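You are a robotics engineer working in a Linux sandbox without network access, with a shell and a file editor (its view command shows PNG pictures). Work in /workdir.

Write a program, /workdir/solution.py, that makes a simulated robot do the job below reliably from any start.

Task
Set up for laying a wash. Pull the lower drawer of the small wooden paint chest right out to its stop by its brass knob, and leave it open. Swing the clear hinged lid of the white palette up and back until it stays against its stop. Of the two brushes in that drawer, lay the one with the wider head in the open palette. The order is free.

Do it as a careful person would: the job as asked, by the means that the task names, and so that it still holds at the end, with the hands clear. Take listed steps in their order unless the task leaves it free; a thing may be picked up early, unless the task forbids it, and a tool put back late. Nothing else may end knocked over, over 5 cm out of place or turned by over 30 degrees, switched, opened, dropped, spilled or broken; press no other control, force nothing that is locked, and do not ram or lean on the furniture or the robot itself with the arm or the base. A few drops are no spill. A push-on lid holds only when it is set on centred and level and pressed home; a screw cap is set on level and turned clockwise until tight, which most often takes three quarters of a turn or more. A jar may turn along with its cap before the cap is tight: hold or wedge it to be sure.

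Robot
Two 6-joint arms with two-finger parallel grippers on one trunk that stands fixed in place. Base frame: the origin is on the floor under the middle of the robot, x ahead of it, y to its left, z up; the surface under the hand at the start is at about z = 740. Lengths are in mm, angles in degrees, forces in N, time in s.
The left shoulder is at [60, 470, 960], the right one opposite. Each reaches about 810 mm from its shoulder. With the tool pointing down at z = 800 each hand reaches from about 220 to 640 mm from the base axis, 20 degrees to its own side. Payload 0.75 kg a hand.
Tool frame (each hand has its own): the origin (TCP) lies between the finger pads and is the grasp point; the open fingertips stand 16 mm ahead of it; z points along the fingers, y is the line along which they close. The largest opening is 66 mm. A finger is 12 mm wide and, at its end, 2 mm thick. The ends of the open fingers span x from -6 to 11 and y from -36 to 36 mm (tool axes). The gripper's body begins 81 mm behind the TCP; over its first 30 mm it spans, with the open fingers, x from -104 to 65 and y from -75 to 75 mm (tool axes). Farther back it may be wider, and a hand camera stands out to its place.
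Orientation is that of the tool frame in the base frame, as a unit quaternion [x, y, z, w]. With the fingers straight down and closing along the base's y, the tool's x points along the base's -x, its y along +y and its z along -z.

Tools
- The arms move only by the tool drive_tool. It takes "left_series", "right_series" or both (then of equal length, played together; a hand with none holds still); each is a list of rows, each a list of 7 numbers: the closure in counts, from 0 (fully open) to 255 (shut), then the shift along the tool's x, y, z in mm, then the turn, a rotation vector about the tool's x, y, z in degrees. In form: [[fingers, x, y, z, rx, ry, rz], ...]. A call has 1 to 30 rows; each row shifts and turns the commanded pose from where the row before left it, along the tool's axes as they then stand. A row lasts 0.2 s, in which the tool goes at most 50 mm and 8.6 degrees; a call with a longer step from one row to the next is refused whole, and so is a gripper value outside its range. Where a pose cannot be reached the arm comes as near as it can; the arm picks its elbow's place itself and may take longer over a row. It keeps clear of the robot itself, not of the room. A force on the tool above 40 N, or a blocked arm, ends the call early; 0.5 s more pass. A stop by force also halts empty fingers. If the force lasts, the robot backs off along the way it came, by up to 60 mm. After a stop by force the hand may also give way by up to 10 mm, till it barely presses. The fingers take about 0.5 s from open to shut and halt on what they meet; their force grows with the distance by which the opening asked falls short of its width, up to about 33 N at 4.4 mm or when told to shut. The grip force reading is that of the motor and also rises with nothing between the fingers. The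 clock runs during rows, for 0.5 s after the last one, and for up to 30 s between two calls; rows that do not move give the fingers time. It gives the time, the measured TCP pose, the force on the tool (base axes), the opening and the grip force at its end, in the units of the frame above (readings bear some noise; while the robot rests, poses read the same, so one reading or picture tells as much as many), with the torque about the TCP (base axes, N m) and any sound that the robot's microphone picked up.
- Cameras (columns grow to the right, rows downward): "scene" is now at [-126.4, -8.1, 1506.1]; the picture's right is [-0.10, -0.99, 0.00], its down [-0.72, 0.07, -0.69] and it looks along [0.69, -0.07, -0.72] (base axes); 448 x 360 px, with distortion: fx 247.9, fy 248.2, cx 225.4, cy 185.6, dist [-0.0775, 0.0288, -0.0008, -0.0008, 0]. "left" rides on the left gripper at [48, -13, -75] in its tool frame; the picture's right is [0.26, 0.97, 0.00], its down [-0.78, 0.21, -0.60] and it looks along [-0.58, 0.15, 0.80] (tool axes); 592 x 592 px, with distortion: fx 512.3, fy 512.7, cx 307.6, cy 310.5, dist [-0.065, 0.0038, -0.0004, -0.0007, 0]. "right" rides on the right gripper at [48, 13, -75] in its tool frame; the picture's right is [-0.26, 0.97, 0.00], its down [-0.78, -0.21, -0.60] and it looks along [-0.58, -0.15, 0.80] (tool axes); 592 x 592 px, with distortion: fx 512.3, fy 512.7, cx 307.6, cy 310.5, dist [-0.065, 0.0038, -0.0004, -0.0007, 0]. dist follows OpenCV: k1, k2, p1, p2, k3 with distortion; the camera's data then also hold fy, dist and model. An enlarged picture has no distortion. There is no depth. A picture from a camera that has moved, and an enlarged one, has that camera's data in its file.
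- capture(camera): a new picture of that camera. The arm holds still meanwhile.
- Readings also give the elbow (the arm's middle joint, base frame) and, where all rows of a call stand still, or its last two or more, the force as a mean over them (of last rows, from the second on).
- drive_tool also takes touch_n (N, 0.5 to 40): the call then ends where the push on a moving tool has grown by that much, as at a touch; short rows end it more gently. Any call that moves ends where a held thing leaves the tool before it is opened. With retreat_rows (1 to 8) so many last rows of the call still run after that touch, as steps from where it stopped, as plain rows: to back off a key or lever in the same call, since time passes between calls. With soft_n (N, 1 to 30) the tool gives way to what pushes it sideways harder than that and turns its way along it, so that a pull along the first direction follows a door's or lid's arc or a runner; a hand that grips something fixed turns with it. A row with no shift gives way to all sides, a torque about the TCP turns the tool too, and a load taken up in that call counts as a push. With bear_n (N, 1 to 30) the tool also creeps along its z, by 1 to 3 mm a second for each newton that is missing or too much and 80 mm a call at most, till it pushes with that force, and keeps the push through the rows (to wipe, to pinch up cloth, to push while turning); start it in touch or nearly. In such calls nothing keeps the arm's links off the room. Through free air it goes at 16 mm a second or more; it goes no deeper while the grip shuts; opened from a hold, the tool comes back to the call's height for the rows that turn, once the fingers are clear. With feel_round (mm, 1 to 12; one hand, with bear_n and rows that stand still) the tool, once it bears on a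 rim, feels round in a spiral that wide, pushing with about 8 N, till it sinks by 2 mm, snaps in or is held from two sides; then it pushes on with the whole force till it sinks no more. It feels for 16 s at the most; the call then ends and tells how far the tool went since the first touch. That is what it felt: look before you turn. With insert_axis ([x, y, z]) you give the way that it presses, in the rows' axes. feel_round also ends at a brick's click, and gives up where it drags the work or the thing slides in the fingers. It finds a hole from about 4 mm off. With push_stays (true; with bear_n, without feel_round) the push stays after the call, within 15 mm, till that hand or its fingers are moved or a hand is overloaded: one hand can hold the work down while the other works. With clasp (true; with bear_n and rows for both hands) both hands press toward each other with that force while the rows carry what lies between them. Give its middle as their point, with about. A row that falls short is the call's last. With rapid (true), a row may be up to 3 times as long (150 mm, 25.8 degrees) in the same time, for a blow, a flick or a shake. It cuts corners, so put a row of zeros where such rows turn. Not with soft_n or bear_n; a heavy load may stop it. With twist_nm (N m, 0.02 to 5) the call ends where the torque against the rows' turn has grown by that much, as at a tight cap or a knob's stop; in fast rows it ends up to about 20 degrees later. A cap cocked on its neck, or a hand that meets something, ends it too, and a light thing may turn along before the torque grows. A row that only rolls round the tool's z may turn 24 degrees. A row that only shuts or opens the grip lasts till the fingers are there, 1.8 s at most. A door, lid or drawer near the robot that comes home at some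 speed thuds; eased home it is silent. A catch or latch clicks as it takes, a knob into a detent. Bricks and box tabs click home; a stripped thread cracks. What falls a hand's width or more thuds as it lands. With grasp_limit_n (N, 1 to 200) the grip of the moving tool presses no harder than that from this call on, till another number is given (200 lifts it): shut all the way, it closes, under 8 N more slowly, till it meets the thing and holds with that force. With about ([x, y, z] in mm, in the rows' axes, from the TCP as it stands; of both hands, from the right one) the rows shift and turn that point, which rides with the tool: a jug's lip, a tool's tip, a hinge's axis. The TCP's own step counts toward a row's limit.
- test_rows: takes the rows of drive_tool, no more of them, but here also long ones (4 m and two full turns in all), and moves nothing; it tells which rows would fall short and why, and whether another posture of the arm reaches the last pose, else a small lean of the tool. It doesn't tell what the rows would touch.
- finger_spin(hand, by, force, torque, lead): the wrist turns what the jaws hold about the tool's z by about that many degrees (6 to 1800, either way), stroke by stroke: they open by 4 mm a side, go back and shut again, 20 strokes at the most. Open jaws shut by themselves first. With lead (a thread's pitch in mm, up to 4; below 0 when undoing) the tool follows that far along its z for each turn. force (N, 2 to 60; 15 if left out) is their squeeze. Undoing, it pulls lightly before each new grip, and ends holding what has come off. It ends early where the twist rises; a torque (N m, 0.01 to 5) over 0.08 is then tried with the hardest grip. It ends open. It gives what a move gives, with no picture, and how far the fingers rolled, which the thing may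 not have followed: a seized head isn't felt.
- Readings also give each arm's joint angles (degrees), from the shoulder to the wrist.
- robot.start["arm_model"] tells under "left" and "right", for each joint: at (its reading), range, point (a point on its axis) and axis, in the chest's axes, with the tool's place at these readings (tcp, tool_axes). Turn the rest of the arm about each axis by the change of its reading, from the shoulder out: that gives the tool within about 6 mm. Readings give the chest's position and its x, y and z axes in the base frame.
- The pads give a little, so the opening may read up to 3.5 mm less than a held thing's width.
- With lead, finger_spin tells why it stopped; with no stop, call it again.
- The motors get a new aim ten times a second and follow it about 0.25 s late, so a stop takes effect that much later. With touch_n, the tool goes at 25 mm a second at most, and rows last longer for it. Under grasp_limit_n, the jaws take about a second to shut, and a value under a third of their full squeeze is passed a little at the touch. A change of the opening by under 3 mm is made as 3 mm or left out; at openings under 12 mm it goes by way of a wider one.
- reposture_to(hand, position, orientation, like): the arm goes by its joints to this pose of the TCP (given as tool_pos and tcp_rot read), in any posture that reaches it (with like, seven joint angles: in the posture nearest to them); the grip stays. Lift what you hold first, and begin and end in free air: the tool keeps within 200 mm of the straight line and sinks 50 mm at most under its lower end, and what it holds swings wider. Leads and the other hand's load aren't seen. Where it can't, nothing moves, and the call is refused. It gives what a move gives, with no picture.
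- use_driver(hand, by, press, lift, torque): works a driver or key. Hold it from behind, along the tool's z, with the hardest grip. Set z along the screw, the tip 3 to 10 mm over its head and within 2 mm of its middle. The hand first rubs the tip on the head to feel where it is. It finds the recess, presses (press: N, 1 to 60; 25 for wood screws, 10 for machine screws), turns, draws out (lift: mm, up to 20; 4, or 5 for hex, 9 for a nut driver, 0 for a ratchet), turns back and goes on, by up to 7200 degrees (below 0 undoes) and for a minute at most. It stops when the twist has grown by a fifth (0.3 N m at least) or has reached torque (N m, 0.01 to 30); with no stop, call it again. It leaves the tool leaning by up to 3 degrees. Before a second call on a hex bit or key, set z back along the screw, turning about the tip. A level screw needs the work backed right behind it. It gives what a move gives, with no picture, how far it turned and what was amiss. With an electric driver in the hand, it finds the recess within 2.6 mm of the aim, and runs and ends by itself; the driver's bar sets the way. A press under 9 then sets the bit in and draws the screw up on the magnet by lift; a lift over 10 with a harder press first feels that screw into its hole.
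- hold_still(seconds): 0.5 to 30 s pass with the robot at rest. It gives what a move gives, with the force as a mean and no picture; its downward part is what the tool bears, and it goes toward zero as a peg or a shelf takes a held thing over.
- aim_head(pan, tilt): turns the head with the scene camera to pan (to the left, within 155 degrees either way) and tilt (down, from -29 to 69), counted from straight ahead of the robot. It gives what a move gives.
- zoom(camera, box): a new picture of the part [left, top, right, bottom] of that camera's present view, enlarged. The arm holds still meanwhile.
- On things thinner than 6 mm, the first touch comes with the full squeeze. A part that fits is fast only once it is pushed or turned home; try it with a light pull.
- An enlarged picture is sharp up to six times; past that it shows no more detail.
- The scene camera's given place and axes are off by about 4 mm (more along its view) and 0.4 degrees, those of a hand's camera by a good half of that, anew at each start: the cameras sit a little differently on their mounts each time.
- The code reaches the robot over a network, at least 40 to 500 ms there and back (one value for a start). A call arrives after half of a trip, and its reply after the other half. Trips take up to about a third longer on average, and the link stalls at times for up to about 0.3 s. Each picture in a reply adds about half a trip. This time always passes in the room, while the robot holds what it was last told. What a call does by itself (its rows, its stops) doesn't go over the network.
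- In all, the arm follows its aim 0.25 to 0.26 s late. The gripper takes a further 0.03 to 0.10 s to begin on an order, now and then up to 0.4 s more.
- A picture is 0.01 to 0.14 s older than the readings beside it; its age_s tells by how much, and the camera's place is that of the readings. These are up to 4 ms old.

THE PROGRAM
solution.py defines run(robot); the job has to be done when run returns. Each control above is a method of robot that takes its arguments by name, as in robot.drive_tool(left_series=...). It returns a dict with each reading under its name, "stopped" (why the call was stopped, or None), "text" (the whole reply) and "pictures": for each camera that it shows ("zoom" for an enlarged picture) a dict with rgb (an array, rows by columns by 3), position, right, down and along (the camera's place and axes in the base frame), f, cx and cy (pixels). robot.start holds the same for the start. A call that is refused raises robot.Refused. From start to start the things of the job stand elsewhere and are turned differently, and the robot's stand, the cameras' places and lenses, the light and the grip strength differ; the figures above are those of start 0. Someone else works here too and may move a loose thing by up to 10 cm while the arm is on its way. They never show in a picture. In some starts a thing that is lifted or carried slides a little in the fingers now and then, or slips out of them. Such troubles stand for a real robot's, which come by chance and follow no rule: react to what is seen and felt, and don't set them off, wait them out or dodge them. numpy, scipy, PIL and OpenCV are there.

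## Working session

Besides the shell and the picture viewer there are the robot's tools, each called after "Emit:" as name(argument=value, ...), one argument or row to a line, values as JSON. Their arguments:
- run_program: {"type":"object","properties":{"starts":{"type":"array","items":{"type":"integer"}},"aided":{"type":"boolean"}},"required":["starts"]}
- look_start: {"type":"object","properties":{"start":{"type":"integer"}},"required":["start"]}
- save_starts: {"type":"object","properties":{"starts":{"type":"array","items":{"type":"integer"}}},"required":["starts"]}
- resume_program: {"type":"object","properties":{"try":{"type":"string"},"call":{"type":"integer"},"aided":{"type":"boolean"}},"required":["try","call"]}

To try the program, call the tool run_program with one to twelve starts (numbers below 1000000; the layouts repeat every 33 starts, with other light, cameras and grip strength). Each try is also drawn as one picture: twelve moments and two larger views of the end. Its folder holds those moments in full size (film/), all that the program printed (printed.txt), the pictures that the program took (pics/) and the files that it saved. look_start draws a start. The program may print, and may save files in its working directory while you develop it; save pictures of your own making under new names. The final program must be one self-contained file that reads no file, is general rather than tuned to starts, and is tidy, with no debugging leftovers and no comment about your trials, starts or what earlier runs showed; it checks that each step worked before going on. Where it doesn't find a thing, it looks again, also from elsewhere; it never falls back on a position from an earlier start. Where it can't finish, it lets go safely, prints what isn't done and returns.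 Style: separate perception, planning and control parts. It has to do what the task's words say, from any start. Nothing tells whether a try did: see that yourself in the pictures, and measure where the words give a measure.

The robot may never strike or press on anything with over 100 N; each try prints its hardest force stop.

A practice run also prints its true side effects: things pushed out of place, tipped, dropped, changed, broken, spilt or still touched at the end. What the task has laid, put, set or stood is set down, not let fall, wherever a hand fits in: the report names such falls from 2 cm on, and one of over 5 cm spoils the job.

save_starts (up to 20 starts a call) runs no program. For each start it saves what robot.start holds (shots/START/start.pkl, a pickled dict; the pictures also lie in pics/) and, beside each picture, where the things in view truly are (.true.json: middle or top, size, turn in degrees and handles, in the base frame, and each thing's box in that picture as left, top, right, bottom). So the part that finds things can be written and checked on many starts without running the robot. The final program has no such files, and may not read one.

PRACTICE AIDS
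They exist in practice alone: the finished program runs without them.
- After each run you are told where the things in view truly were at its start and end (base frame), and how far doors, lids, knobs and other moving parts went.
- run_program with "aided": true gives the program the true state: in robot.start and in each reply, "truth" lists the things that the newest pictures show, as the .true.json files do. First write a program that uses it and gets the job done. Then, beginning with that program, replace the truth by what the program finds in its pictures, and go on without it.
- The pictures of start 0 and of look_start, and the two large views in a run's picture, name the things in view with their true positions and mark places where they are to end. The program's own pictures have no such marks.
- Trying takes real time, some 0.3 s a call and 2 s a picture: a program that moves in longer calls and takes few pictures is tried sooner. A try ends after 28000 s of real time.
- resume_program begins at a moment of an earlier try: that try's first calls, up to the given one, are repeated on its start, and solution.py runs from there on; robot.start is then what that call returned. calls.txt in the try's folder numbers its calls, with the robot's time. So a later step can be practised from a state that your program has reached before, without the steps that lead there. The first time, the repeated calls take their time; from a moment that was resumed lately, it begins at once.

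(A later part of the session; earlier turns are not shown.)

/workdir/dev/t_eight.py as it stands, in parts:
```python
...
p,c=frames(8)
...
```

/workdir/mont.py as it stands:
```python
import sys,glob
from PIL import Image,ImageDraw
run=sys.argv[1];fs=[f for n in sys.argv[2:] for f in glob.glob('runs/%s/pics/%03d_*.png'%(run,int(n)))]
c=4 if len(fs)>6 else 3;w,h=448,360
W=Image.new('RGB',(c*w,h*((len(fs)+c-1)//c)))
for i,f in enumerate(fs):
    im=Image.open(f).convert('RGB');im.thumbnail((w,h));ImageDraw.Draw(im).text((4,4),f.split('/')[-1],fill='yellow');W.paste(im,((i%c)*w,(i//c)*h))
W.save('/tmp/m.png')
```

```bash
cd /workdir; awk '$2>430 && $2<1330' runs/097_start275/calls.txt | awk '{printf "%s:%s:%s  ", $1,int($2),substr($4,1,3)} END{print ""}'; ls runs/097_start275/pics | head -20; ls runs/097_start275/film
```

```text
140:430:dri  141:435:dri  142:439:dri  143:443:dri  144:448:dri  145:448:zoo  146:448:zoo  147:449:cap  148:450:zoo  149:451:zoo  150:451:zoo  151:456:zoo  152:461:dri  153:466:dri  154:466:zoo  155:471:dri  156:473:dri  157:476:dri  158:478:dri  159:478:zoo  160:483:dri  161:485:dri  162:487:dri  163:490:dri  164:491:zoo  165:495:dri  166:501:dri  167:501:zoo  168:506:dri  169:511:dri  170:517:dri  171:517:zoo  172:523:dri  173:529:dri  174:532:dri  175:534:dri  176:536:dri  177:539:dri  178:542:dri  179:546:dri  180:551:dri  181:552:dri  182:556:dri  183:560:dri  184:562:dri  185:563:dri  186:565:dri  187:569:dri  188:574:dri  189:575:dri  190:578:dri  191:579:dri  192:580:dri  193:582:dri  194:586:dri  195:591:dri  196:595:dri  197:596:zoo  198:596:zoo  199:596:zoo  200:597:cap  201:598:zoo  202:599:zoo  203:599:zoo  204:600:dri  205:605:dri  206:611:dri  207:614:dri  208:616:dri  209:618:dri  210:618:cap  211:619:zoo  212:623:dri  213:629:dri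  214:631:dri  215:633:dri  216:638:dri  217:638:zoo  218:644:dri  219:644:zoo  220:649:dri  221:650:zoo  222:654:dri  223:654:zoo  224:657:dri  225:657:zoo  226:658:dri  227:660:dri  228:665:dri  229:668:dri  230:670:dri  231:675:dri  232:680:dri  233:680:zoo  234:681:zoo  235:681:zoo  236:681:zoo  237:682:zoo  238:682:zoo  239:684:dri  240:689:dri  241:694:dri  242:696:dri  243:699:dri  244:701:dri  245:703:dri  246:704:cap  247:705:dri  248:709:dri  249:711:dri  250:714:dri  251:717:dri  252:719:dri  253:724:dri  254:746:dri  255:751:dri  256:757:dri  257:759:dri  258:763:dri  259:765:dri  260:767:dri  261:770:dri  262:774:dri  263:778:dri  264:783:dri  265:786:dri  266:786:zoo  267:790:dri  268:794:dri  269:796:dri  270:798:dri  271:800:dri  272:801:dri  273:806:dri  274:809:dri  275:813:dri  276:818:dri  277:821:dri  278:825:dri  279:830:dri  280:832:dri  281:832:zoo  282:837:dri  283:840:dri  284:841:dri  285:844:dri  286:846:dri  287:851:dri  288:855:dri  289:860:dri  290:860:zoo  291:861:zoo  292:861:zoo  293:861:zoo  294:862:zoo  295:866:dri  296:870:dri  297:875:dri  298:877:dri  299:881:dri  300:885:dri  301:890:dri  302:890:zoo  303:895:dri  304:897:dri  305:899:dri  306:902:dri  307:902:zoo  308:908:dri  309:909:dri  310:912:dri  311:916:dri  312:921:dri  313:925:dri  314:930:dri  315:933:dri  316:938:dri  317:941:dri  318:941:zoo  319:944:dri  320:948:dri  321:951:dri  322:955:dri  323:958:dri  324:960:dri  325:964:dri  326:969:dri  327:973:dri  328:974:dri  329:974:zoo  330:975:zoo  331:975:zoo  332:976:zoo  333:976:zoo  334:979:zoo  335:982:dri  336:986:dri  337:987:zoo  338:991:dri  339:994:dri  340:994:zoo  341:998:dri  342:1000:dri  343:1003:dri  344:1003:zoo  345:1007:dri  346:1012:dri  347:1012:zoo  348:1017:dri  349:1022:dri  350:1027:dri  351:1027:zoo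  352:1032:dri  353:1036:dri  354:1041:dri  355:1046:dri  356:1049:dri  357:1052:dri  358:1054:dri  359:1058:dri  360:1063:dri  361:1067:dri  362:1072:dri  363:1076:dri  364:1081:dri  365:1086:dri  366:1091:dri  367:1096:dri  368:1098:dri  369:1100:dri  370:1104:dri  371:1108:dri  372:1112:dri  373:1117:dri  374:1122:dri  375:1126:dri  376:1131:dri  377:1131:zoo  378:1131:zoo  379:1131:zoo  380:1132:zoo  381:1132:zoo  382:1132:zoo  383:1133:zoo  384:1138:dri  385:1143:dri  386:1143:cap  387:1151:dri  388:1152:dri  389:1158:dri  390:1161:dri  391:1161:cap  392:1165:dri  393:1169:dri  394:1173:dri  395:1177:dri  396:1177:cap  397:1183:dri  398:1188:dri  399:1194:dri  400:1194:cap  401:1195:zoo  402:1196:zoo  403:1197:zoo  404:1197:zoo  405:1198:zoo  406:1199:zoo  407:1200:zoo  408:1201:zoo  409:1202:zoo  410:1203:zoo  411:1206:dri  412:1208:dri  413:1213:dri  414:1219:dri  415:1224:dri  416:1230:dri  417:1235:dri  418:1241:dri  419:1241:zoo  420:1241:zoo  421:1242:zoo  422:1242:zoo  423:1242:zoo  424:1242:zoo  425:1243:zoo  426:1248:dri  427:1253:dri  428:1253:cap  429:1260:dri  430:1261:dri  431:1268:dri  432:1270:dri  433:1271:cap  434:1275:dri  435:1279:dri  436:1283:dri  437:1286:dri  438:1287:cap  439:1293:dri  440:1298:dri  441:1304:dri  442:1304:cap  443:1305:zoo  444:1306:zoo  445:1307:zoo  446:1307:zoo  447:1308:zoo  448:1309:zoo  449:1310:zoo  450:1311:zoo  451:1312:zoo  452:1312:zoo  453:1315:dri  454:1318:dri  455:1322:dri  456:1328:dri  
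000_left.json
000_left.png
000_right.json
000_right.png
000_scene.json
000_scene.png
006_scene.json
006_scene.png
007_zoom.json
007_zoom.png
008_scene.json
008_scene.png
009_zoom.json
009_zoom.png
010_zoom.json
010_zoom.png
011_zoom.json
011_zoom.png
012_zoom.json
012_zoom.png
00_0s.png
01_71s.png
02_163s.png
03_266s.png
04_501s.png
05_746s.png
06_1027s.png
07_1423s.png
08_1946s.png
09_2281s.png
10_2664s.png
11_3055s.png
```

```bash
cd /workdir && cat src/3_control.py
```

```text
# ======================================================================================
# Control: from joint paths to rows, and the taking of pictures
# ======================================================================================

STIFFNESS = np.array([150.0, 265, 265, 100, 130, 17]) * 1000 * np.radians(1) ** 2
BLOCKED = 18.0


class Slip(Trouble):
    """A move ended because something came out from between the fingers."""


class Overload(Trouble):
    """A move ended because the force on a hand passed the robot's limit."""


class Arm:
    """One soft arm. To be at its aim, it is commanded beyond it by what its weight,
    the friction in its joints and the force that it is to exert take away."""

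    def __init__(self, name, reading):
        self.name = name
        self.nominal = self.model = ArmModel(name)
        self.take(reading)
        self.opening = self.width
        self.aim, self.sense, self.push = self.joints, np.zeros(6), np.zeros(3)

    def take(self, reading):
        coarse = np.delete(reading[f"{self.name}_joint angles"], 2)
        tool = pose(Rotation.from_quat(reading[f"{self.name}_tcp_rot"]).as_matrix(), reading[f"{self.name}_tool_pos"])
        fine = self.nominal.solve(tool, 1 if coarse[4] > 0 else -1)
        self.joints = fine if abs(fine - coarse).max() < 0.5 else coarse
        self.width = reading[f"{self.name}_gripper_width"]

    @property
    def tool(self):
        return self.model.tool(self.joints)

    def command(self):
        lean, elbow = np.radians(self.aim[1:3])
        upper, fore = 0.2 * np.cos(lean) + np.sin(lean), np.sin(lean + elbow)
        sag = np.array([0, upper + 0.75 * fore, 0.45 * fore, 0, 0, 0])
        friction = np.array([0.12, 0.1 + abs(0.45 * upper + 0.72 * fore), 0.1 + 0.5 * abs(fore), 0.1, 0.2, 0.1])
        give = self.nominal.levers(self.aim) @ self.push / STIFFNESS
        return self.nominal.tool(self.aim - sag + self.sense * friction + give)

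    def step(self, aim, push, relax=False):
        """Moves the aim on, and gives the commanded poses before and after."""
        before = self.command()
        self.sense = np.zeros(6) if relax else np.clip(self.sense + (aim - self.aim) / 0.06, -1, 1)
        self.aim, self.push = aim, push
        return before, self.command()

    def rows(self, before, after, count):
        poses = blend(before, after, count + 1)
        closure = float(np.clip(255 * (1 - self.opening / FULL_OPENING), 0, 255))
        return [[closure, *(a[:3, :3].T @ (b - a)[:3, 3]).tolist(), *turn_between(a, b).tolist()]
                for a, b in zip(poses, poses[1:])]


class Motion:
    """Drives both arms."""

    def __init__(self, robot):
        self.robot = robot
        self.arms = {name: Arm(name, robot.start) for name in SIDES}

    def _send(self, steps):
        series = {name: [] for name in steps[0]}
        for step in steps:
            count = int(max(max(norm((b - a)[:3, 3]) / 45, norm(turn_between(a, b)) / 8) for a, b in step.values())) + 1
            for name, (a, b) in step.items():
                series[name] += self.arms[name].rows(a, b, count)
        for first in range(0, max(map(len, series.values())), 30):
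            reply = self.robot.drive_tool(**{f"{name}_series": rows[first:first + 30] for name, rows in series.items()})
            self.reply = reply
            for arm in self.arms.values():
                arm.take(reply)
            if reply["stopped"]:
                for arm in map(self.arms.get, series):
                    arm.aim, arm.sense, arm.push = arm.joints, np.array([0, 1.0, 1, 0, 0, 0]), np.zeros(3)
                why = reply["stopped"]
                raise (Slip if "left the tool" in why else Overload if "force" in why else Trouble)(why)

    def follow(self, paths, pace, push=None):
        """Runs one or both arms through equally many joint waypoints, at about pace mm a row, easing in and out.
        With push (a force for each arm) they are in touch with something and build that force up on the way."""
        arms = [self.arms[name] for name in paths]
        knots = [np.vstack([arm.aim, paths[arm.name]]) for arm in arms]
        forces = [(arm.push, push[arm.name] if push else np.zeros(3)) for arm in arms]
        lengths = np.max([norm(np.diff(k, axis=0) * [9, 10, 8, 4, 5, 4]) for k in knots], 0) + 0.01
        marks = np.r_[0, np.cumsum(lengths)] / lengths.sum()
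        count = int((lengths.sum() + max(norm(b - a) for a, b in forces)) / pace) + 3
        calls = count // 22 + 1
        ramp = np.linspace(0, 1, count // calls + 2)[1:]
        for call in range(calls):
            steps = [{arm.name: arm.step(np.array([np.interp(t, marks, column) for column in k.T]), a + (b - a) * t)
                      for arm, k, (a, b) in zip(arms, knots, forces)}
                     for t in (call + ramp * ramp * (3 - 2 * ramp)) / calls]
            if call == calls - 1:
                steps += [{arm.name: arm.step(arm.aim, arm.push, relax) for arm in arms}
                          for relax in (False, False, False, not push)]
            self._send(steps)
        if not push:
            for arm in arms:
                arm.aim = arm.joints

    def arrive(self, paths, pace=12, within=1.2):
        """Follows paths through free air and corrects the end until the fingertips are there."""
        goals = {name: np.atleast_2d(path)[-1] for name, path in paths.items()}
        for _ in range(4):
            with contextlib.suppress(Slip):
                self.follow(paths, pace)
            misses = {name: norm(self.miss(name, goal)) for name, goal in goals.items()}
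            note("miss", *misses.values(), within)
            if max(misses.values()) > within + BLOCKED:
                raise Trouble("a hand is held up on its way")
            paths = {name: goals[name] for name in goals if misses[name] > within}
            if not paths:
                break

    def rest(self, name):
        """Ends an arm's push and leaves it to the friction in its joints."""
        arm = self.arms[name]
        self._send([{name: arm.step(arm.aim, np.zeros(3), relax=True)}])

    def miss(self, name, goal):
        arm = self.arms[name]
        return place(arm.tool, TIP * Z) - place(arm.model.tool(goal), TIP * Z)

    def jaws(self, name, opening):
        arm = self.arms[name]
        if abs(arm.opening - opening) > 1:
            arm.opening = opening
            self._send([{name: arm.step(arm.aim, arm.push)}] * 3)
        return arm.width


class Eyes:
    """Takes the pictures."""

    def __init__(self, robot):
        self.robot = robot
        self.wide = View(robot.start["pictures"]["scene"])

    def turn(self, pan, tilt):
        self.robot.aim_head(pan=float(pan), tilt=float(tilt))

    def overview(self):
        self.wide = self.picture("scene")
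        return self.wide

    def close_up(self, frame, low, high):
        corners = place(frame, grid(*zip(low, high)).T)
        return View(self.robot.zoom(camera="scene", box=self.wide.box_around(corners))["pictures"]["zoom"])

    def picture(self, camera):
        return View(self.robot.capture(camera=camera)["pictures"][camera])

    def from_hand(self, arm):
        """A hand camera's picture, with the camera where it truly is."""
        view = self.picture(arm.name)
        view.pose = arm.tool @ arm.model.mount @ np.linalg.inv(arm.nominal.tool(arm.joints)) @ view.pose
        return view
```

```bash
cd /workdir && sed -n 1,330p src/2_planning.py
```

```text
# ======================================================================================
# Planning: from poses to joint paths
# ======================================================================================

# ---- what is in the way ----

Box = namedtuple("Box", "frame low high")
Move = namedtuple("Move", "name joints score")
FAR = 3000.0
NO_LOAD = np.zeros((0, 3))
ROOM = [Box(pose(), (-FAR, -FAR, 0), (FAR, FAR, TABLE_Z))]
TABLE_EDGE = flat_pose(0, 0, -4.6) @ shift(-416 * X)
DECK = Box(pose(), (-FAR, -620, 795), (177, 620, 835))
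TRUNK = [DECK, Box(pose(), (-FAR, -130, 0), (-30, 130, 1700)),
         *(Box(shift([60, 470 * side, 0]), (-150, -90, 800), (90, 90, 930)) for side in SIDES.values())]


def lid_frame(palette, angle):
    return palette @ turned_about(HINGE, spin(Y, -np.asarray(angle, float)))


def lid_angle_at(palette, tool):
    """The angle of a lid that passes between the fingers."""
    x, _, z = place(np.linalg.inv(palette), tool[:3, 3]) - HINGE
    return np.degrees(np.arctan2(z, x) - np.arcsin((np.mean(LID_Z) - HINGE[2]) / np.hypot(x, z)))


def palette_boxes(palette, angle):
    """The tray's walls with its narrow side well, and the lid with its tab."""
    (x, y), lid = TRAY_HALF, lid_frame(palette, angle)
    return [Box(palette, (x - 4, -y, 0), (x, y, TRAY_TOP)), Box(palette, (-x, -y, 0), (4 - x, y, TRAY_TOP)),
            Box(palette, (-x, DIVIDER_Y - 2, 0), (x, y, TRAY_TOP)), Box(palette, (-x, -y, 0), (x, 4 - y, TRAY_TOP)),
            Box(lid, (*-LID_HALF, LID_Z[0]), (*LID_HALF, LID_Z[1])), Box(lid, (x, -30, 778), (TAB_X, 30, 782))]


def outline(palette):
    """The shut lid with its tab, which covers all of the palette."""
    return palette_boxes(palette, 0)[-2:]


def chest_boxes(chest):
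    """The chest with its upper knob, and the things that lie and stand behind and beside it."""
    return [Box(chest, (CHEST_FRONT, -197, 0), (270, 197, BOARD_Z)),
            Box(chest, (3, -197, BOARD_Z - 8), (270, 197, BOARD_Z + 2)),
            Box(chest, (-10, -11, UPPER_KNOB_Z - 11), (CHEST_FRONT, 11, UPPER_KNOB_Z + 11)),
            Box(chest, (60, -FAR, 0), (FAR, -197, 1000)),
            Box(chest, (85, 197, 0), (FAR, FAR, 800)),
            Box(chest, (200, -FAR, 0), (FAR, FAR, FAR))]


def drawer_boxes(chest, travel):
    frame = chest @ shift(points(-np.asarray(travel, float), 0, 0))
    return [Box(frame, (CHEST_FRONT, -186, 0), (CHEST_FRONT + 12, 186, 813)),
            Box(frame, (CHEST_FRONT, 170, 0), (200, 186, 810)),
            Box(frame, (CHEST_FRONT, -186, 0), (200, -170, 810)),
            Box(frame, (-10, -11, KNOB_Z - 11), (CHEST_FRONT, 11, KNOB_Z + 11))]


def furniture(chest, travel):
    return [*TRUNK, *chest_boxes(chest), *drawer_boxes(chest, travel)]


def arm_boxes(model, joints):
    tool, elbow, wrist = model.links(joints)
    boxes = [Box(tool, (-28, -58, -70), (28, 58, TIP)), Box(tool, (-25, -77, -112), (66, 77, -70)),
             Box(tool, (-108, -45, -240), (45, 45, -77))]
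    for a, b in ((model.shoulder, elbow), (elbow, wrist)):
        rot = tool_rot(azimuth(b - a), -np.degrees(np.arcsin(unit(b - a)[2])))
        boxes.append(Box(pose(rot, a), (-55, -45, -30), (55, 45, norm(b - a) + 30)))
    return boxes


def finger_points(opening, backs=(0, 6, 14, 24, 36, 50, 70, 90)):
    """Points on the four long edges of both fingers (2 x n x 3, tool frame); the first four are the tip's."""
    back, edge, outer = grid(backs, (-1, 1), (0, 1))
    finger = points(edge * np.minimum(6 + 0.4 * back, 28),
                    opening / 2 + outer * np.minimum(2 + 0.46 * back, 26), TIP - back)
    return np.array([finger * [1, -1, 1], finger])


BODY = np.array([*((x, y, -95, 17) for x in (-6, 22) for y in (-60, -30, 0, 30, 60)),
                 (52, -13, -84, 14), (52, 13, -84, 14), (-80, 0, -105, 28), (-80, 0, -135, 28), (-45, 0, -125, 28),
                 (0, 0, -130, 38), (0, 0, -165, 40), (0, 0, -200, 42)], float)


def gaps(spots, boxes):
    """The distance of each spot from the nearest box; below zero inside one."""
    least = np.full(spots.shape[:-1], FAR)
    for frame, low, high in boxes:
        local = (spots - frame[..., None, :3, 3]) @ frame[..., :3, :3]
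        out = np.maximum(np.subtract(low, local), np.subtract(local, high))
        least = np.minimum(least, norm(np.maximum(out, 0)) + np.minimum(out.max(-1), 0))
    return least


def carried(tool, local):
    return local @ np.swapaxes(tool[..., :3, :3], -1, -2) + tool[..., None, :3, 3]


def clearance(model, joints, opening, boxes, work=(), load=NO_LOAD):
    """How far an arm and its load stay from the boxes; from the work, only the fingers need not."""
    tool, elbow, wrist = model.links(joints)
    along = np.linspace(0, 0.85, 6)[:, None]
    body = np.concatenate([carried(tool, BODY[:, :3]), elbow[..., None, :] + along * (wrist - elbow)[..., None, :]], -2)
    radii = np.r_[BODY[:, 3], [40.0] * len(along)]
    fingers = carried(tool, np.vstack([*finger_points(opening), load]))
    return np.minimum((gaps(body, [*boxes, *work]) - radii).min(-1), gaps(fingers, boxes).min(-1))


def rate_paths(model, tools, opening, boxes, work=(), cost=0.0, force=0.0):
    """Joint paths for candidate tool paths (k x n x 4 x 4), in both bends of the wrist, and a score for each:
    roomy and relaxed is high, impossible is minus infinity. The harder an arm is to push, the more its elbow
    should be bent: in a stretched arm, friction takes the force reading to the limit."""
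    bent = np.interp(force, (20, 36), (58, 90))
    joints = np.concatenate([model.solve(tools, bend) for bend in (1, -1)])
    spare = np.minimum(joints - JOINT_LOW, JOINT_HIGH - joints).min((1, 2))
    jumps = abs(np.diff(joints, axis=1, prepend=joints[:, :1])).max((1, 2))
    straight = abs(joints[..., 4]).min(1)
    able = np.flatnonzero((spare > 5) & (jumps < 50) & (straight > 10))
    score = np.full(len(joints), -np.inf)
    if len(able):
        room = clearance(model, joints[able], opening, boxes, work).min(1)
        strain = (np.interp(joints[able, :, 2].min(1), (0, bent - 10, bent), (bent - 10, 3, 0))
                  + np.maximum(25 - straight[able], 0) / 2 + abs(joints[able][..., [3, 5]]).max(1).sum(-1) * 0.02)
        price = np.tile(np.broadcast_to(cost, len(tools)), 2)[able]
        score[able] = np.where(room > 3, np.minimum(room, 25) - strain - price, -np.inf)
    return joints, score


def best_path(model, tools, *conditions, **more):
    joints, score = rate_paths(model, tools, *conditions, **more)
    return Move(model.name, joints[score.argmax()], score.max())


def displaced(model, move, by):
    """The same move for a thing that has turned out to lie a little elsewhere."""
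    joints = model.solve(shift(by) @ model.tool(move.joints), np.sign(move.joints[0, 4]))
    if np.isnan(joints).any():
        raise Trouble(f"the {model.name} arm does not reach that far")
    return move._replace(joints=joints)


def at(moves, stage):
    return {move.name: move.joints[stage] for move in moves}


def score_of(move):
    return move.score


def total(moves):
    return sum(map(score_of, moves))


def shortfall(moves):
    return sum(min(move.score - 18, 0) for move in moves)


# ---- through free air ----

def plan_transit(model, start, goal, opening, boxes, load=NO_LOAD):
    """Joint waypoints to a goal that keep clear of the boxes. Detours grow from both ends until two of them meet."""
    weight = np.array([1, 1, 0.8, 0.3, 0.4, 0.2])
    ends = np.array([start, goal])
    tight = clearance(model, ends, opening, boxes, load=load) - 2

    def free(a, b):
        joints = np.linspace(a, b, int(norm((b - a) * weight) / 1.5) + 2)
        need = np.minimum((tight + 0.8 * norm((joints[:, None] - ends) * weight)).min(1), 30)
        return all((clearance(model, joints[::n], opening, boxes, load=load) >= need[::n]).all() for n in (6, 1))

    def shortened(route):
        while len(route) > 1:
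            route = route[next(i for i in range(len(route) - 1, 0, -1) if i == 1 or free(route[0], route[i])):]
            yield route[0]

    if free(start, goal):
        return [goal]
    chance = np.random.default_rng(0)
    outward, inward = [[start]], [[goal]]
    for reach, tree in itertools.product(np.tile(np.linspace(0.15, 1.0, 150), 8), (outward, inward)):
        stem = tree[chance.integers(len(tree))][:chance.integers(1, 4)]
        step = reach * (chance.normal(size=6) * [12, 10, 15, 25, 25, 15] + [0, -25, 8, 0, 0, 0])
        twig = np.clip(stem[-1] + step, JOINT_LOW + 15, JOINT_HIGH - 15)
        if free(stem[-1], twig):
            tree.append([*stem, twig])
            if free(outward[-1][-1], inward[-1][-1]):
                return list(shortened(outward[-1] + inward[-1][::-1]))
    raise Trouble(f"the {model.name} arm finds no free way")


def plan_escape(model, joints, opening, boxes):
    """A short way back and up for a hand that is close to something."""
    if clearance(model, joints, opening, boxes) < 20:
        for back, up in ((60, 40), (30, 60), (0, 70), (60, 0), (25, 25)):
            backed = model.tool(joints) @ shift(points(0, 0, [-back / 2, -back, -back]))
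            path = model.solve(shift(points(0, 0, [0, 0, up])) @ backed, np.sign(joints[4]))
            room = clearance(model, np.vstack([joints, path]), opening, boxes)
            if abs(path - joints).max() < 45 and room.min() > min(room[0], 8) - 4:
                return path
    return joints


def parked(model):
    return model.solve(pose(tool_rot(0, 90), [300, 640 * SIDES[model.name], 1080]), 1)


def plan_looks(model, target, distance, boxes, count):
    """Joints from which the hand camera sees a target: the easiest, then those most unlike the ones before."""
    heading, dip, roll = grid(np.arange(-60, 61, 20), np.arange(30, 131, 20), np.arange(-180, 180, 45))
    rot = tool_rot(azimuth(target - model.shoulder) + heading, dip, roll)
    rot = rot[(rot @ model.gaze)[:, 2] < -0.6]
    tools = pose(rot, target - rot @ (model.lens + distance * model.gaze))[:, None]
    joints, score = rate_paths(model, tools, FULL_OPENING, boxes)
    good = np.argsort(-score)[:(score > score.max() - 6).sum()]
    joints = joints[good, 0]
    joints = joints[clearance(model, joints, FULL_OPENING, boxes) > 45]
    chosen = list(joints[:1])
    while 0 < len(chosen) < min(count, len(joints)):
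        chosen.append(joints[norm((joints[:, None] - chosen) * [2, 2, 2, 1, 1, 0.7]).min(1).argmax()])
    return chosen


def through(*stretches):
    """Candidate tool paths (k x n x 4 x 4) from single poses and from stretches of poses."""
    return np.concatenate([s if s.ndim == 4 else s[:, None] for s in stretches], 1)


# ---- holds on the palette ----

def hands_along(models, palette, side):
    """The arms for a front corner of the palette and for the rear corner across from it."""
    diagonal = palette[:3, :3] @ points(TRAY_HALF[0], side * TRAY_HALF[1], 0)
    return sorted(models.values(), key=lambda model: -model.shoulder @ diagonal)


def plan_fork(model, corner, way, boxes, force=0.0):
    """A steep hand takes a corner of the lid between its open fingers and stays with it along the palette's way.
    The path runs: above, off, on at each pose of the way, off, above."""
    out = unit(points(*corner, 0))
    dip, roll, lean, gap = grid((55, 70, 80, 92, 104, 116), (0, 180), (0, -18, 18), (26, 18))
    spot = points(*(corner * LID_HALF), LID_Z[1] - 3) - out * (FULL_OPENING / 2 + 3)
    on = (pose(spin(out, lean) @ tool_rot(azimuth(-out), dip, roll), spot)
          @ shift(points(16 * np.cos(np.radians(roll)), 0, 25 - TIP)))
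    off = shift(gap[:, None] * out - lean[:, None] / 3 * np.cross(Z, out)) @ on
    above = shift(70 * Z) @ off
    tools = through(way[0] @ above, way[0] @ off, way @ on[:, None], way[-1] @ off, way[-1] @ above)
    cost = abs(dip - 70) * (0.3 if corner[0] > 0 else 0.15) + abs(lean) * 0.2 + (26 - gap) * 0.6
    return best_path(model, tools, FULL_OPENING, boxes, ROOM, cost, force)


def plan_drag(model, way, boxes):
    """One hand pinches the lid's tab, which is nearly as wide as the jaws open: one finger goes ahead and sets itself
    against the tab's side. The path runs: above, off, beside, against, on at each pose of the way, off, above."""
    dip, roll, side = grid((66, 54, 42, 30), (0, 180), (1, -1))
    tab, aside = points(TAB_X - 6, 0, LID_Z[0] + 5), points(0, side, 0)
    on = pose(tool_rot(180, dip, roll), tab) @ shift((7 - TIP) * Z)
    askew = turned_about(tab + aside * FULL_OPENING / 2, spin(Z, 15 * side)) @ on
    entry = [shift(out * X + by * aside + up * Z) @ askew
             for out, by, up in ((25, 9, 80), (25, 9, 5), (0, 9, 0), (0, -5, 0))]
    tools = through(way[0] @ through(*entry, shift(-3 * aside) @ on), way[1:] @ on[:, None],
                    way[-1] @ shift(points(25, 0, [10, 80])) @ on[:, None])
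    return best_path(model, tools, FULL_OPENING, boxes, ROOM, 18 + 0.1 * abs(dip - 54))


def plan_shove(models, start, goal, boxes):
    """Both hands slide the palette, held by two opposite corners; where that is awkward, one drags it by the tab."""
    way = blend(start, goal, 4)
    options = [[plan_fork(model, sign * np.array([1, side]), way, boxes)
                for sign, model in zip((1, -1), hands_along(models, way[1], side))] for side in (1, -1)]
    return max(max(options, key=total), *([plan_drag(model, way, boxes)] for model in models.values()), key=shortfall)


def plan_nudge(models, palette, home, boxes):
    """One hand pushes a corner of the palette along its diagonal and toward its place; None where none can."""
    moves = []
    for corner, model in itertools.product(grid((1, -1), (1, -1)).T, models.values()):
        inward = palette[:3, :3] @ -unit(points(*(corner * LID_HALF), 0))
        gain = inward @ (home - palette)[:3, 3]
        move = plan_fork(model, corner, blend(palette, shift(gain * inward) @ palette, 4), boxes)
        if gain > 15 and move.score > -np.inf:
            moves.append(move._replace(score=move.score + gain))
    return max(moves, key=score_of, default=None)


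def plan_tow(models, start, goal, boxes):
    """One hand slides the open palette, pinched by a wall. The path runs: above, on at each pose of the way, above."""
    walls = np.concatenate([flat_pose(RIM_HALF[0], np.array([-90, 0, 80]), 90),
                            flat_pose(*grid((0, 60), (RIM_HALF[1], -RIM_HALF[1])), 0)])
    wall, tilt, flip = grid(range(len(walls)), (0, -20, 20, -40, 40), (0, 180))
    on = walls[wall.astype(int)] @ pose(tool_rot(0, 90 + tilt, flip), (TRAY_TOP - 16) * Z) @ shift(-TIP * Z)
    way = np.array([start, *blend(start, goal, 4), goal])
    tools = shift(points(0, 0, [70, 0, 0, 0, 0, 70])) @ way @ on[:, None]
    work = [*ROOM, *palette_boxes(way, LID_STOP)]
    return max((best_path(model, tools, BRUSH_OPENING, boxes, work, 0.15 * abs(tilt)) for model in models.values()),
               key=score_of)


def plan_pry(models, palette, boxes, force):
    """The lid's catch is stronger than the tray is heavy, and only the pads grip the tray. So one open hand takes
    a front corner, holds the side wall down with one pad and rolls until its other finger has raised the lid's edge.
    The other hand backs the opposite corner. The paths run: above, off, on (through the roll), off, above."""
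    toe, dips, rolls = 21.0, np.array([36.0, 39, 42]), np.linspace(9, 26.5 + 0.22 * force, 4)
    work = [*ROOM, *palette_boxes(palette, 0)]
    options = []
    for side in (1, -1):
        front, rear = hands_along(models, palette, side)
        rot = spin(X, -side * rolls) @ tool_rot(180 + side * toe, dips[:, None])
        pad, lifter = points(0, -side * FULL_OPENING / 2, TIP), points(-6, side * FULL_OPENING / 2, TIP)
        spot = points(TRAY_HALF[0] - 1 - (rot[:, :1] @ (lifter - pad))[..., 0], side * TRAY_HALF[1], TABLE_Z + 12)
        on = pose(rot, spot) @ shift(-pad)
        off, above = shift([15, 15 * side, 2]), shift([28, 28 * side, 70])
        tools = through(above @ on[:, 0], off @ on[:, 0], on, off @ on[:, -1], above @ on[:, -1])
        options.append([best_path(front, palette @ tools, FULL_OPENING, boxes, work, (dips - 48) * 2, force),
                        plan_fork(rear, -np.array([1, side]), np.array([palette] * len(rolls)), boxes, force)])
    return max(options, key=total)


# ---- the lid and the drawer ----

def plan_stretch(model, palette, first, last, boxes):
    """Open jaws straddle the lid's edge from one angle to another: one finger lifts the lid, the other eases it down
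    beyond its balance. The path runs: four poses that lead in, seven along the arc, and out."""
    edges = np.array([(TAB_X, 0, 0), *((LID_HALF[0], side * 125, 0) for side in (1, -1)),
                      *((80, side * LID_HALF[1], 90 * side) for side in (1, -1))])
    edge, roll, skew, tilt, end_skew, end_tilt = grid(range(len(edges)), (90, -90), (0, -30, 30),
                                                      (0, 30) if first else (10,), (0, -35, 35), (-40, -15, 10))
    rim = flat_pose(*edges[edge.astype(int)].T)
    angles = np.r_[first, np.linspace(first + 15, last, 6)] if first else np.linspace(20, last, 7)
    rot = (spin(Y, -np.linspace(tilt, end_tilt, 7).T)
```

```bash
cd /workdir && sed -n 330,650p src/2_planning.py
```

```text
    rot = (spin(Y, -np.linspace(tilt, end_tilt, 7).T)
           @ tool_rot(180 + np.linspace(skew, end_skew, 7).T, 0, roll[:, None]))
    lower_tip = shift(points(0, np.sign(roll) * FULL_OPENING / 2, -TIP))
    brink = 6 * np.sin(np.radians(abs(skew))) - 11 * (edge == 0)
    bearing = pose(rot, points(brink - 1, 0, LID_Z[0])[:, None]) @ shift(13 * Z) @ lower_tip[:, None]
    balanced = np.clip((angles - 55) / 25, first > 0, 1)[:, None, None]
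    shallow = (edges[edge.astype(int), 2] != 0) & (not first)
    hold = bearing + balanced * (pose(rot, points(np.where(shallow, -4, -22), 0, np.mean(LID_Z))[:, None]) - bearing)
    arc = lid_frame(pose(), angles) @ rim[:, None] @ hold
    if first:
        lead = [arc[:, 0] @ shift(-back * Z) for back in (80, 60, 40, 20)]
    else:
        rot = spin(Y, -17) @ tool_rot(180 + skew, 0, roll)
        lead = [rim @ pose(rot, points(brink + out, 0, z)) @ lower_tip
                for out, z in ((45, 835), (26, 768), (-1, 776), (-9, 793))]
    tools = palette @ through(*lead, arc, arc[:, -1] @ shift(-70 * Z))
    work = [*ROOM, *palette_boxes(palette, np.r_[[first] * 4, angles, last])]
    cost = (5 * (edge > 0) * (not first) + 0.08 * (abs(skew) + abs(end_tilt)) + 0.04 * abs(end_skew - skew)
            + shallow * ((10 - end_tilt) / 10) ** 2 - 18)
    return best_path(model, tools, FULL_OPENING, boxes, work, cost)


def plan_swing(models, palette, boxes):
    """One stretch if an arm can follow the lid all the way; else one arm hands the lid over to the other."""
    options = [[plan_stretch(model, palette, 0, LID_STOP, boxes)] for model in models.values()]
    for angle, (lifter, taker) in itertools.product((55, 35), itertools.permutations(models.values())):
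        if max(map(shortfall, options)) > -8:
            break
        lift = plan_stretch(lifter, palette, 0, angle, boxes)
        if lift.score > -np.inf:
            held = [box for joints in lift.joints[-2:] for box in arm_boxes(lifter, joints)]
            options.append([lift, plan_stretch(taker, palette, angle, LID_STOP, [*boxes, *held])])
    return max(options, key=lambda moves: shortfall(moves) - 4 * len(moves))


KNOB_OPENING = 44.0
PULLS = np.r_[0, 25, 70, 115, DRAWER_TRAVEL + np.arange(0, 21, 4)]


def plan_pull(models, chest, travel, boxes):
    """The path runs: off the knob, on it through the pulls that are still to be made, and up."""
    heading, dip = grid((0, -10, 10), (28, 36, 44, 52))
    travels = np.maximum(PULLS, travel)
    on = pose(tool_rot(heading, dip)[:, None], points(-travels - 3, 0, KNOB_Z))
    tools = chest @ through(on[:, 0] @ shift(-60 * Z), on, shift([-15, 0, 50]) @ on[:, -1])
    work = [*ROOM, *chest_boxes(chest), *drawer_boxes(chest, np.r_[travel, travels, DRAWER_TRAVEL])]
    cost = abs(heading) * 0.4 + (dip - 28) * 0.25 - 8
    return max((best_path(model, tools, KNOB_OPENING, boxes, work, cost) for model in models.values()), key=score_of)


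def plan_opening(models, palette, chest):
    """Whether the drawer had better be pulled before the lid is swung, and the moves for both."""
    options = []
    for travel, angle in ((0, LID_STOP), (DRAWER_TRAVEL, 0)):
        moves = [plan_pull(models, chest, 0, [*TRUNK, *palette_boxes(palette, angle)])]
        if moves[0].score > -np.inf:
            moves += plan_swing(models, palette, furniture(chest, travel))
        options.append((travel > 0, moves))
        if shortfall(moves) > -4 or separation(outline(palette), open_drawer(chest)) < 6:
            break
    return max(options, key=lambda option: shortfall(option[1]))


# ---- where the palette should lie ----

FARTHEST_SHIFT = 48.5
FARTHEST_TURN = 28.0


class Impasse(Trouble):
    """As things lie, there is no way to open the palette."""


def open_drawer(chest):
    front, *_, knob = drawer_boxes(chest, DRAWER_TRAVEL + 4)
    return [front._replace(high=(200, *front.high[1:])), knob]


def separation(these, those):
    """How far two sets of upright boxes lie apart, seen from above; below zero where they overlap."""
    def beyond(a, b):
        corners = carried(np.linalg.inv(a.frame) @ b.frame, grid(*zip(b.low, b.high)).T[::2])[..., :2]
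        return np.maximum(corners.min(-2) - a.high[:2], a.low[:2] - corners.max(-2)).max(-1)
    return np.min([np.maximum(beyond(a, b), beyond(b, a)) for a in these for b in those], 0)


def room_to_open(places, chest):
    """The room that a palette has for swinging its lid back and for standing beside the open drawer."""
    def behind(box):
        lean, height = np.radians(LID_STOP - 90), min(box.high[2] - HINGE[2], 2 * LID_HALF[0])
        reach = (LID_Z[1] - HINGE[2]) / np.cos(lean) + height * np.tan(lean)
        return separation([Box(places, (HINGE[0] - reach, -LID_HALF[1], 0), (HINGE[0], LID_HALF[1], 0))], [box])

    fixed, drawer = [DECK, *chest_boxes(chest)], open_drawer(chest)
    trays = Box(places, (*-TRAY_HALF, 0), (*TRAY_HALF, 0))
    beside_drawer = np.min([separation([trays], drawer), *map(behind, drawer)], 0)
    return np.min([separation(outline(places), fixed), *map(behind, fixed), beside_drawer + 5], 0)


def places_around(frame, reach, step, turns):
    ticks = step * np.arange(-(reach // step), reach // step + 1)
    x, y, turn = grid(ticks, ticks, turns)
    return (shift(points(x, y, 0)) @ frame @ flat_pose(0, 0, turn))[np.hypot(x, y) <= reach]


def supported(places, home, chest):
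    """Whether places lie well within the table's front edge, or no nearer to it than the palette was."""
    def depth(frames):
        return place(np.linalg.inv(chest @ TABLE_EDGE), frames[..., :3, 3])[..., 0]
    return depth(places) >= min(depth(home), 95) - 8


def best_place(models, places, bonus, merit, boxes):
    """The place that is best for the next steps, counting the effort and the risk of getting there; or None.
    The first place is where the palette lies now."""
    palette, away = places[0], np.arange(len(places)) > 0
    distance, turn = apart(places, palette)
    bonus = bonus - distance * 0.04 - turn * 0.06 - 6 * away
    hope = bonus + np.where(away, shortfall(plan_shove(models, palette, palette, boxes)), FAR)
    best, most = None, -np.inf
    for tried in range(150):
        i = hope.argmax()
        if hope[i] <= most + 4 + 0.2 * tried:
            break
        hope[mismatch(places, places[i]) < 20 if i else 0] = -np.inf
        worth = bonus[i] + (shortfall(plan_shove(models, palette, places[i], boxes)) if i else 0)
        for moves in merit(places[i]) if worth > most else ():
            worth += shortfall(moves)
            if worth <= most:
                break
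        if worth > most:
            best, most = places[i], worth
    return best


def open_places(palette, anchor, home, chest):
    """The palette's present place and those around an anchor, and how well it would stand open at each."""
    places = np.concatenate([[palette], places_around(anchor, FARTHEST_SHIFT - 1, 4, np.arange(-26, 27, 2))])
    distance, turn = apart(places, anchor)[0], apart(places, home)[1]
    room = room_to_open(places, chest)
    bonus = (np.interp(room, (-8, 8, 20), (-27, 8, 20)) - np.maximum(turn - 23, 0) * 0.7
             - np.interp(distance, (30, 40, 44, FARTHEST_SHIFT), (0, 3, 8, 24)))
    allowed = (room > -8) & (distance < FARTHEST_SHIFT) & (turn < FARTHEST_TURN) & supported(places, home, chest)
    return places, np.where(allowed, bonus, -np.inf)


def plan_open_place(models, palette, home, chest, boxes):
    """Where the palette is to end: with room for its lid and the drawer, and near its own place.
    One that already lies farther off and cannot be taken back shut is opened about there."""
    def merit(spot):
        yield plan_opening(models, spot, chest)[1]

    if separation(outline(palette), [DECK]) < -25:
        raise Impasse("the palette is wedged under the robot's deck")
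    for anchor in (home, palette) if apart(palette, home)[0] > FARTHEST_SHIFT else (home,):
        spot = best_place(models, *open_places(palette, anchor, home, chest), merit, boxes)
        if spot is not None:
            return spot
    raise Impasse("the palette has no room to stand open beside the open drawer within 5 cm of its place")


def has_strayed(palette, home):
    return np.greater(apart(palette, home), (FARTHEST_SHIFT, FARTHEST_TURN + 1)).any()


def plan_return(models, palette, home, chest, boxes):
    places, bonus = open_places(palette, home, home, chest)
    return plan_tow(models, palette, places[(bonus - 0.1 * mismatch(places, palette)).argmax()], boxes)


def plan_pry_place(models, palette, end, chest, boxes, force):
    """Where the catch is to be undone; if it can be, where the palette is or where it is to end."""
    def merit(spot):
        yield plan_pry(models, spot, boxes, force)
        if mismatch(spot, end) > 0:
            yield plan_shove(models, spot, end, boxes)

    places = np.concatenate([[palette, end], places_around(palette, 115, 35, np.arange(-48, 49, 12))])
    room = separation(outline(places), boxes)
    allowed = (room >= min(room[0], 15)) & supported(places, palette, chest)
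    spot = best_place(models, places, np.where(allowed, -4.0 * (mismatch(places, end) > 0), -np.inf), merit, boxes)
    if spot is None:
        raise Impasse("the hands cannot get at the palette's corners")
    return spot


# ---- the brush ----

BRUSH_OPENING = 24.0
BRUSH_OUTLINE = np.vstack([points(np.linspace(-HANDLE_HALF, HANDLE_HALF, 7), 0, 0),
                           points(*grid((HANDLE_HALF + 30, BRUSH_END), (-WIDE_HEAD / 2, WIDE_HEAD / 2)), 0)])
BALANCE = 38.0
EASY_SCORE = 8.0


def floor_at(spot, palette, chest):
    in_tray, in_chest = (place(np.linalg.inv(frame), spot)[:2] for frame in (palette, chest))
    if (abs(in_tray) < TRAY_HALF).all():
        return TRAY_FLOOR
    return DRAWER_FLOOR if in_chest[0] > CHEST_FRONT - DRAWER_TRAVEL and abs(in_chest[1]) < 180 else TABLE_Z


def lies_in_tray(brush, palette):
    ends = place(np.linalg.inv(palette) @ brush, points([-50, 50], 0, 0))
    return (abs(ends[:, :2]) < TRAY_HALF).all()


def holds_brush(width):
    return 4 < width < 2 * HANDLE_RADIUS + 5


def station_of(grip):
    return place(grip, (TIP - HANDLE_RADIUS) * Z)[..., 0]


def has_slid(before, now):
    """Whether two grips differ by enough to make another hand miss the handle."""
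    stations = points([BALANCE - 32, BALANCE + 32], 0, 0)
    return (abs(place(before @ np.linalg.inv(now), stations) - stations) > [14, 8, 8]).any()


def brush_grips(station):
    """Tool poses in the brush frame that pinch the handle there, with the fingertips down at the floor."""
    tilt, lean, flip = grid(np.arange(-36, 37, 12), np.arange(-28, 29, 4), (0, 180))
    rot = spin(X, lean) @ tool_rot(0, 90 + tilt, flip)
    return pose(rot, points(station, 0, 5 * np.sin(np.radians(abs(tilt))) - HANDLE_RADIUS)) @ shift(-TIP * Z)


def descents(tools):
    return shift(points(0, 0, [90, 55, 25, 0])) @ tools.reshape(-1, 1, 4, 4)


def rate_grips(model, brush, grips, boxes):
    """A score for each grip on a brush that lies there."""
    score = rate_paths(model, descents(brush @ grips), BRUSH_OPENING, boxes, ROOM)[1]
    return score.reshape(2, -1).max(0) - abs(grips[:, :2, 2]) @ [2, 4]


def tray_places(palette, boxes):
    """Places for the brush on the tray's floor, and what each costs for being near a wall or off the middle."""
    x, turn, end = grid((0, -25, 25, -50, 50), np.arange(-45, 46, 15), (90, -90))
    places = palette @ pose(spin(Z, turn + end), points(x, (DIVIDER_Y - TRAY_HALF[1]) / 2, TRAY_FLOOR + HANDLE_RADIUS))
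    places = places @ shift((HANDLE_HALF - BRUSH_END) / 2 * X)
    room = gaps(carried(places, BRUSH_OUTLINE), boxes).min(-1)
    return places[room > 16], (abs(x) * 0.1 + np.maximum(28 - room, 0) * 0.4)[room > 16]


def table_places(chest, boxes):
    x, y, turn = grid((150, 250), np.arange(-200, 701, 100), np.arange(0, 360, 45))
    places = chest @ TABLE_EDGE @ pose(spin(Z, turn), points(x, y, TABLE_Z + HANDLE_RADIUS))
    return places, np.where(gaps(carried(places, BRUSH_OUTLINE), boxes).min(-1) > 30, 0, np.inf)


def rate_laying(model, grips, palette, boxes):
    return np.max([rate_grips(model, spot, grips, boxes) - cost for spot, cost in zip(*tray_places(palette, boxes))], 0)


def plan_pick(models, brush, palette, boxes):
    """The grip, as near the brush's balance as may be, and the way down to it.
    A grip that also serves to lay the brush in the tray is preferred."""
    for aside in (0, 15, -15, 30, -30, -50):
        grips = brush_grips(BALANCE + aside)
        options = []
        for model in models.values():
            score = rate_grips(model, brush, grips, boxes)
            able = score > -np.inf
            if able.any():
                score[able] += 0.15 * np.clip(rate_laying(model, grips[able], palette, boxes), 0, 20)
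                options.append((score.max(), grips[score.argmax()], model))
        if options:
            _, grip, model = max(options, key=lambda option: option[0])
            return grip, best_path(model, descents(brush @ grip), BRUSH_OPENING, boxes, ROOM)
    raise Trouble("no hand can get at the brush")


def plan_lay(model, grip, palette, boxes):
    places, cost = tray_places(palette, boxes)
    return best_path(model, descents(places @ grip), BRUSH_OPENING, boxes, ROOM, cost)


def plan_put_aside(model, grip, chest, boxes):
    places, cost = table_places(chest, boxes)
    return best_path(model, descents(places @ grip), BRUSH_OPENING, boxes, ROOM, cost)


def fingers_apart(a, b):
    """How far the fingers at tool pose b stay beside or ahead of those at a, when both pinch the handle."""
    spots = carried(np.linalg.inv(a) @ b, np.vstack(finger_points(2 * HANDLE_RADIUS)))
    back = TIP - spots[..., 2]
    return np.maximum(abs(spots[..., 0]) - 6 - 0.4 * back, -back).min(-1)


def plan_meeting(giver, grip, taker, palette, eye, boxes):
    """The hands face each other where the eye sees the handle's slant, and the taker pinches it beside the giver's
    fingers. Gives the taker's grip and both moves; the paths run: off, on."""
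    held = station_of(grip)
    grips = np.concatenate([brush_grips(min(held + aside, HANDLE_HALF - 6)) for aside in (-32, 32, -48)])
    opposed = pose(spin(X, 180)) @ grips @ shift(6 * Z)
    room = np.minimum(fingers_apart(grip, opposed), fingers_apart(opposed, grip))
    safety = 3 * np.minimum(room, 8) - 0.3 * abs(station_of(grips) - 20)
    best = (rate_laying(taker, grips, palette, boxes) + safety).argmax()
    x, z, heading, roll = grid((330, 420), (900, 980, 1060, 1140), (0, -25, 25), np.arange(0, 360, 30))
    brushes = pose(tool_rot(90 * SIDES[giver.name] + heading, 0, roll), points(x, 0, z))
    boxes = [*boxes, *ROOM]
    facing = abs(((brushes @ grip)[:, :3, 1] * unit(eye - brushes[:, :3, 3])).sum(-1))
    cost = np.where(gaps(carried(brushes, BRUSH_OUTLINE), boxes).min(-1) > 40,
                    (z - 900) * 0.02 + np.interp(facing, (0.4, 0.75), (10, 0)), np.inf)
    rated = [rate_paths(model, through(brushes @ hold @ shift(-70 * Z), brushes @ hold), KNOB_OPENING, boxes, cost=cost)
             for model, hold in ((giver, grip), (taker, opposed[best]))]
    i = sum(score.reshape(2, -1).max(0) for _, score in rated).argmax()
    note("meeting", held, place(grips[best], TIP * Z)[0], room[best], facing[i], z[i], heading[i], roll[i])
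    return grips[best], [max((Move(model.name, joints[k], score[k]) for k in (i, i + len(brushes))), key=score_of)
                         for model, (joints, score) in zip((giver, taker), rated)]
```

```bash
cd /workdir && ls runs/097_start275/pics/*.png | awk -F/ '{print $NF}' | awk -F_ '$1>=145 && $1<=390' | tr '\n' ' '; python3 mont.py 097_start275 172 198 201 234 247 267 282 291 292 303 319 330
```

```text
149_zoom.png 155_zoom.png 168_zoom.png 180_zoom.png 181_zoom.png 182_scene.png 183_zoom.png 184_zoom.png 185_zoom.png 186_zoom.png 189_zoom.png 195_zoom.png 200_zoom.png 204_zoom.png 208_zoom.png 237_zoom.png 238_zoom.png 239_zoom.png 240_scene.png 241_zoom.png 242_zoom.png 243_zoom.png 250_right.png 251_zoom.png 258_zoom.png 260_zoom.png 262_zoom.png 264_zoom.png 266_zoom.png 275_zoom.png 276_zoom.png 277_zoom.png 278_zoom.png 279_zoom.png 280_zoom.png 289_right.png 311_zoom.png 327_zoom.png 336_zoom.png 337_zoom.png 338_zoom.png 339_zoom.png 340_zoom.png 349_zoom.png 354_zoom.png 366_zoom.png 378_zoom.png 379_zoom.png 380_zoom.png 381_zoom.png 382_zoom.png 383_zoom.png 386_zoom.png 389_zoom.png Traceback (most recent call last):
    fh = fp.fileno()
         ^^^^^^^^^
AttributeError: '_idat' object has no attribute 'fileno'

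During handling of the above exception, another exception occurred:

Traceback (most recent call last):
  File "/workdir/mont.py", line 8, in <module>
    W.save('/tmp/m.png')
    ~~~~~~^^^^^^^^^^^^^^
ValueError: cannot write empty image
```

View /tmp/m.png

```bash
cd /workdir && cat > pm.py <<'E'
import sys,glob
run=sys.argv[1];a,b=map(float,sys.argv[2:4])
calls=[l.split() for l in open(f'runs/{run}/calls.txt')]
pics=sorted((f.split('/')[-1] for f in glob.glob(f'runs/{run}/pics/*.png') if not f.split('/')[-1].startswith('000')),key=lambda s:int(s.split('_')[0]))
shots=[c for c in calls if c[3] in('zoom','capture')]
print(len(pics),len(shots))
print('  '.join(f'c{c[0]}@{float(c[1]):.0f}={p[:-4]}' for c,p in zip(shots,pics) if a<=float(c[1])<=b))
E
python3 pm.py 097_start275 440 1200
```

```text
480 480
c145@448=180_zoom  c146@449=181_zoom  c147@449=182_scene  c148@450=183_zoom  c149@451=184_zoom  c150@452=185_zoom  c151@456=186_zoom  c154@467=189_zoom  c159@479=195_zoom  c164@491=200_zoom  c167@501=204_zoom  c171@518=208_zoom  c197@596=237_zoom  c198@596=238_zoom  c199@597=239_zoom  c200@597=240_scene  c201@598=241_zoom  c202@599=242_zoom  c203@599=243_zoom  c210@619=250_right  c211@619=251_zoom  c217@638=258_zoom  c219@645=260_zoom  c221@650=262_zoom  c223@655=264_zoom  c225@658=266_zoom  c233@681=275_zoom  c234@681=276_zoom  c235@682=277_zoom  c236@682=278_zoom  c237@682=279_zoom  c238@683=280_zoom  c246@704=289_right  c266@787=311_zoom  c281@833=327_zoom  c290@861=336_zoom  c291@861=337_zoom  c292@861=338_zoom  c293@862=339_zoom  c294@862=340_zoom  c302@890=349_zoom  c307@903=354_zoom  c318@942=366_zoom  c329@975=378_zoom  c330@975=379_zoom  c331@976=380_zoom  c332@976=381_zoom  c333@976=382_zoom  c334@979=383_zoom  c337@987=386_zoom  c340@994=389_zoom  c344@1004=393_zoom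  c347@1012=396_zoom  c351@1028=401_zoom  c377@1131=428_zoom  c378@1132=429_zoom  c379@1132=430_zoom  c380@1132=431_zoom  c381@1132=432_zoom  c382@1133=433_zoom  c383@1134=434_zoom  c386@1143=437_right  c391@1161=443_right  c396@1177=448_left  c400@1195=452_left  c401@1196=453_zoom  c402@1196=454_zoom  c403@1197=455_zoom  c404@1198=456_zoom  c405@1199=457_zoom  c406@1200=458_zoom
```

```bash
cd /workdir && python3 mont.py 097_start275 195 237 275 289 311 327 336 337 340 349 378 428
```

```text
(no output)
```

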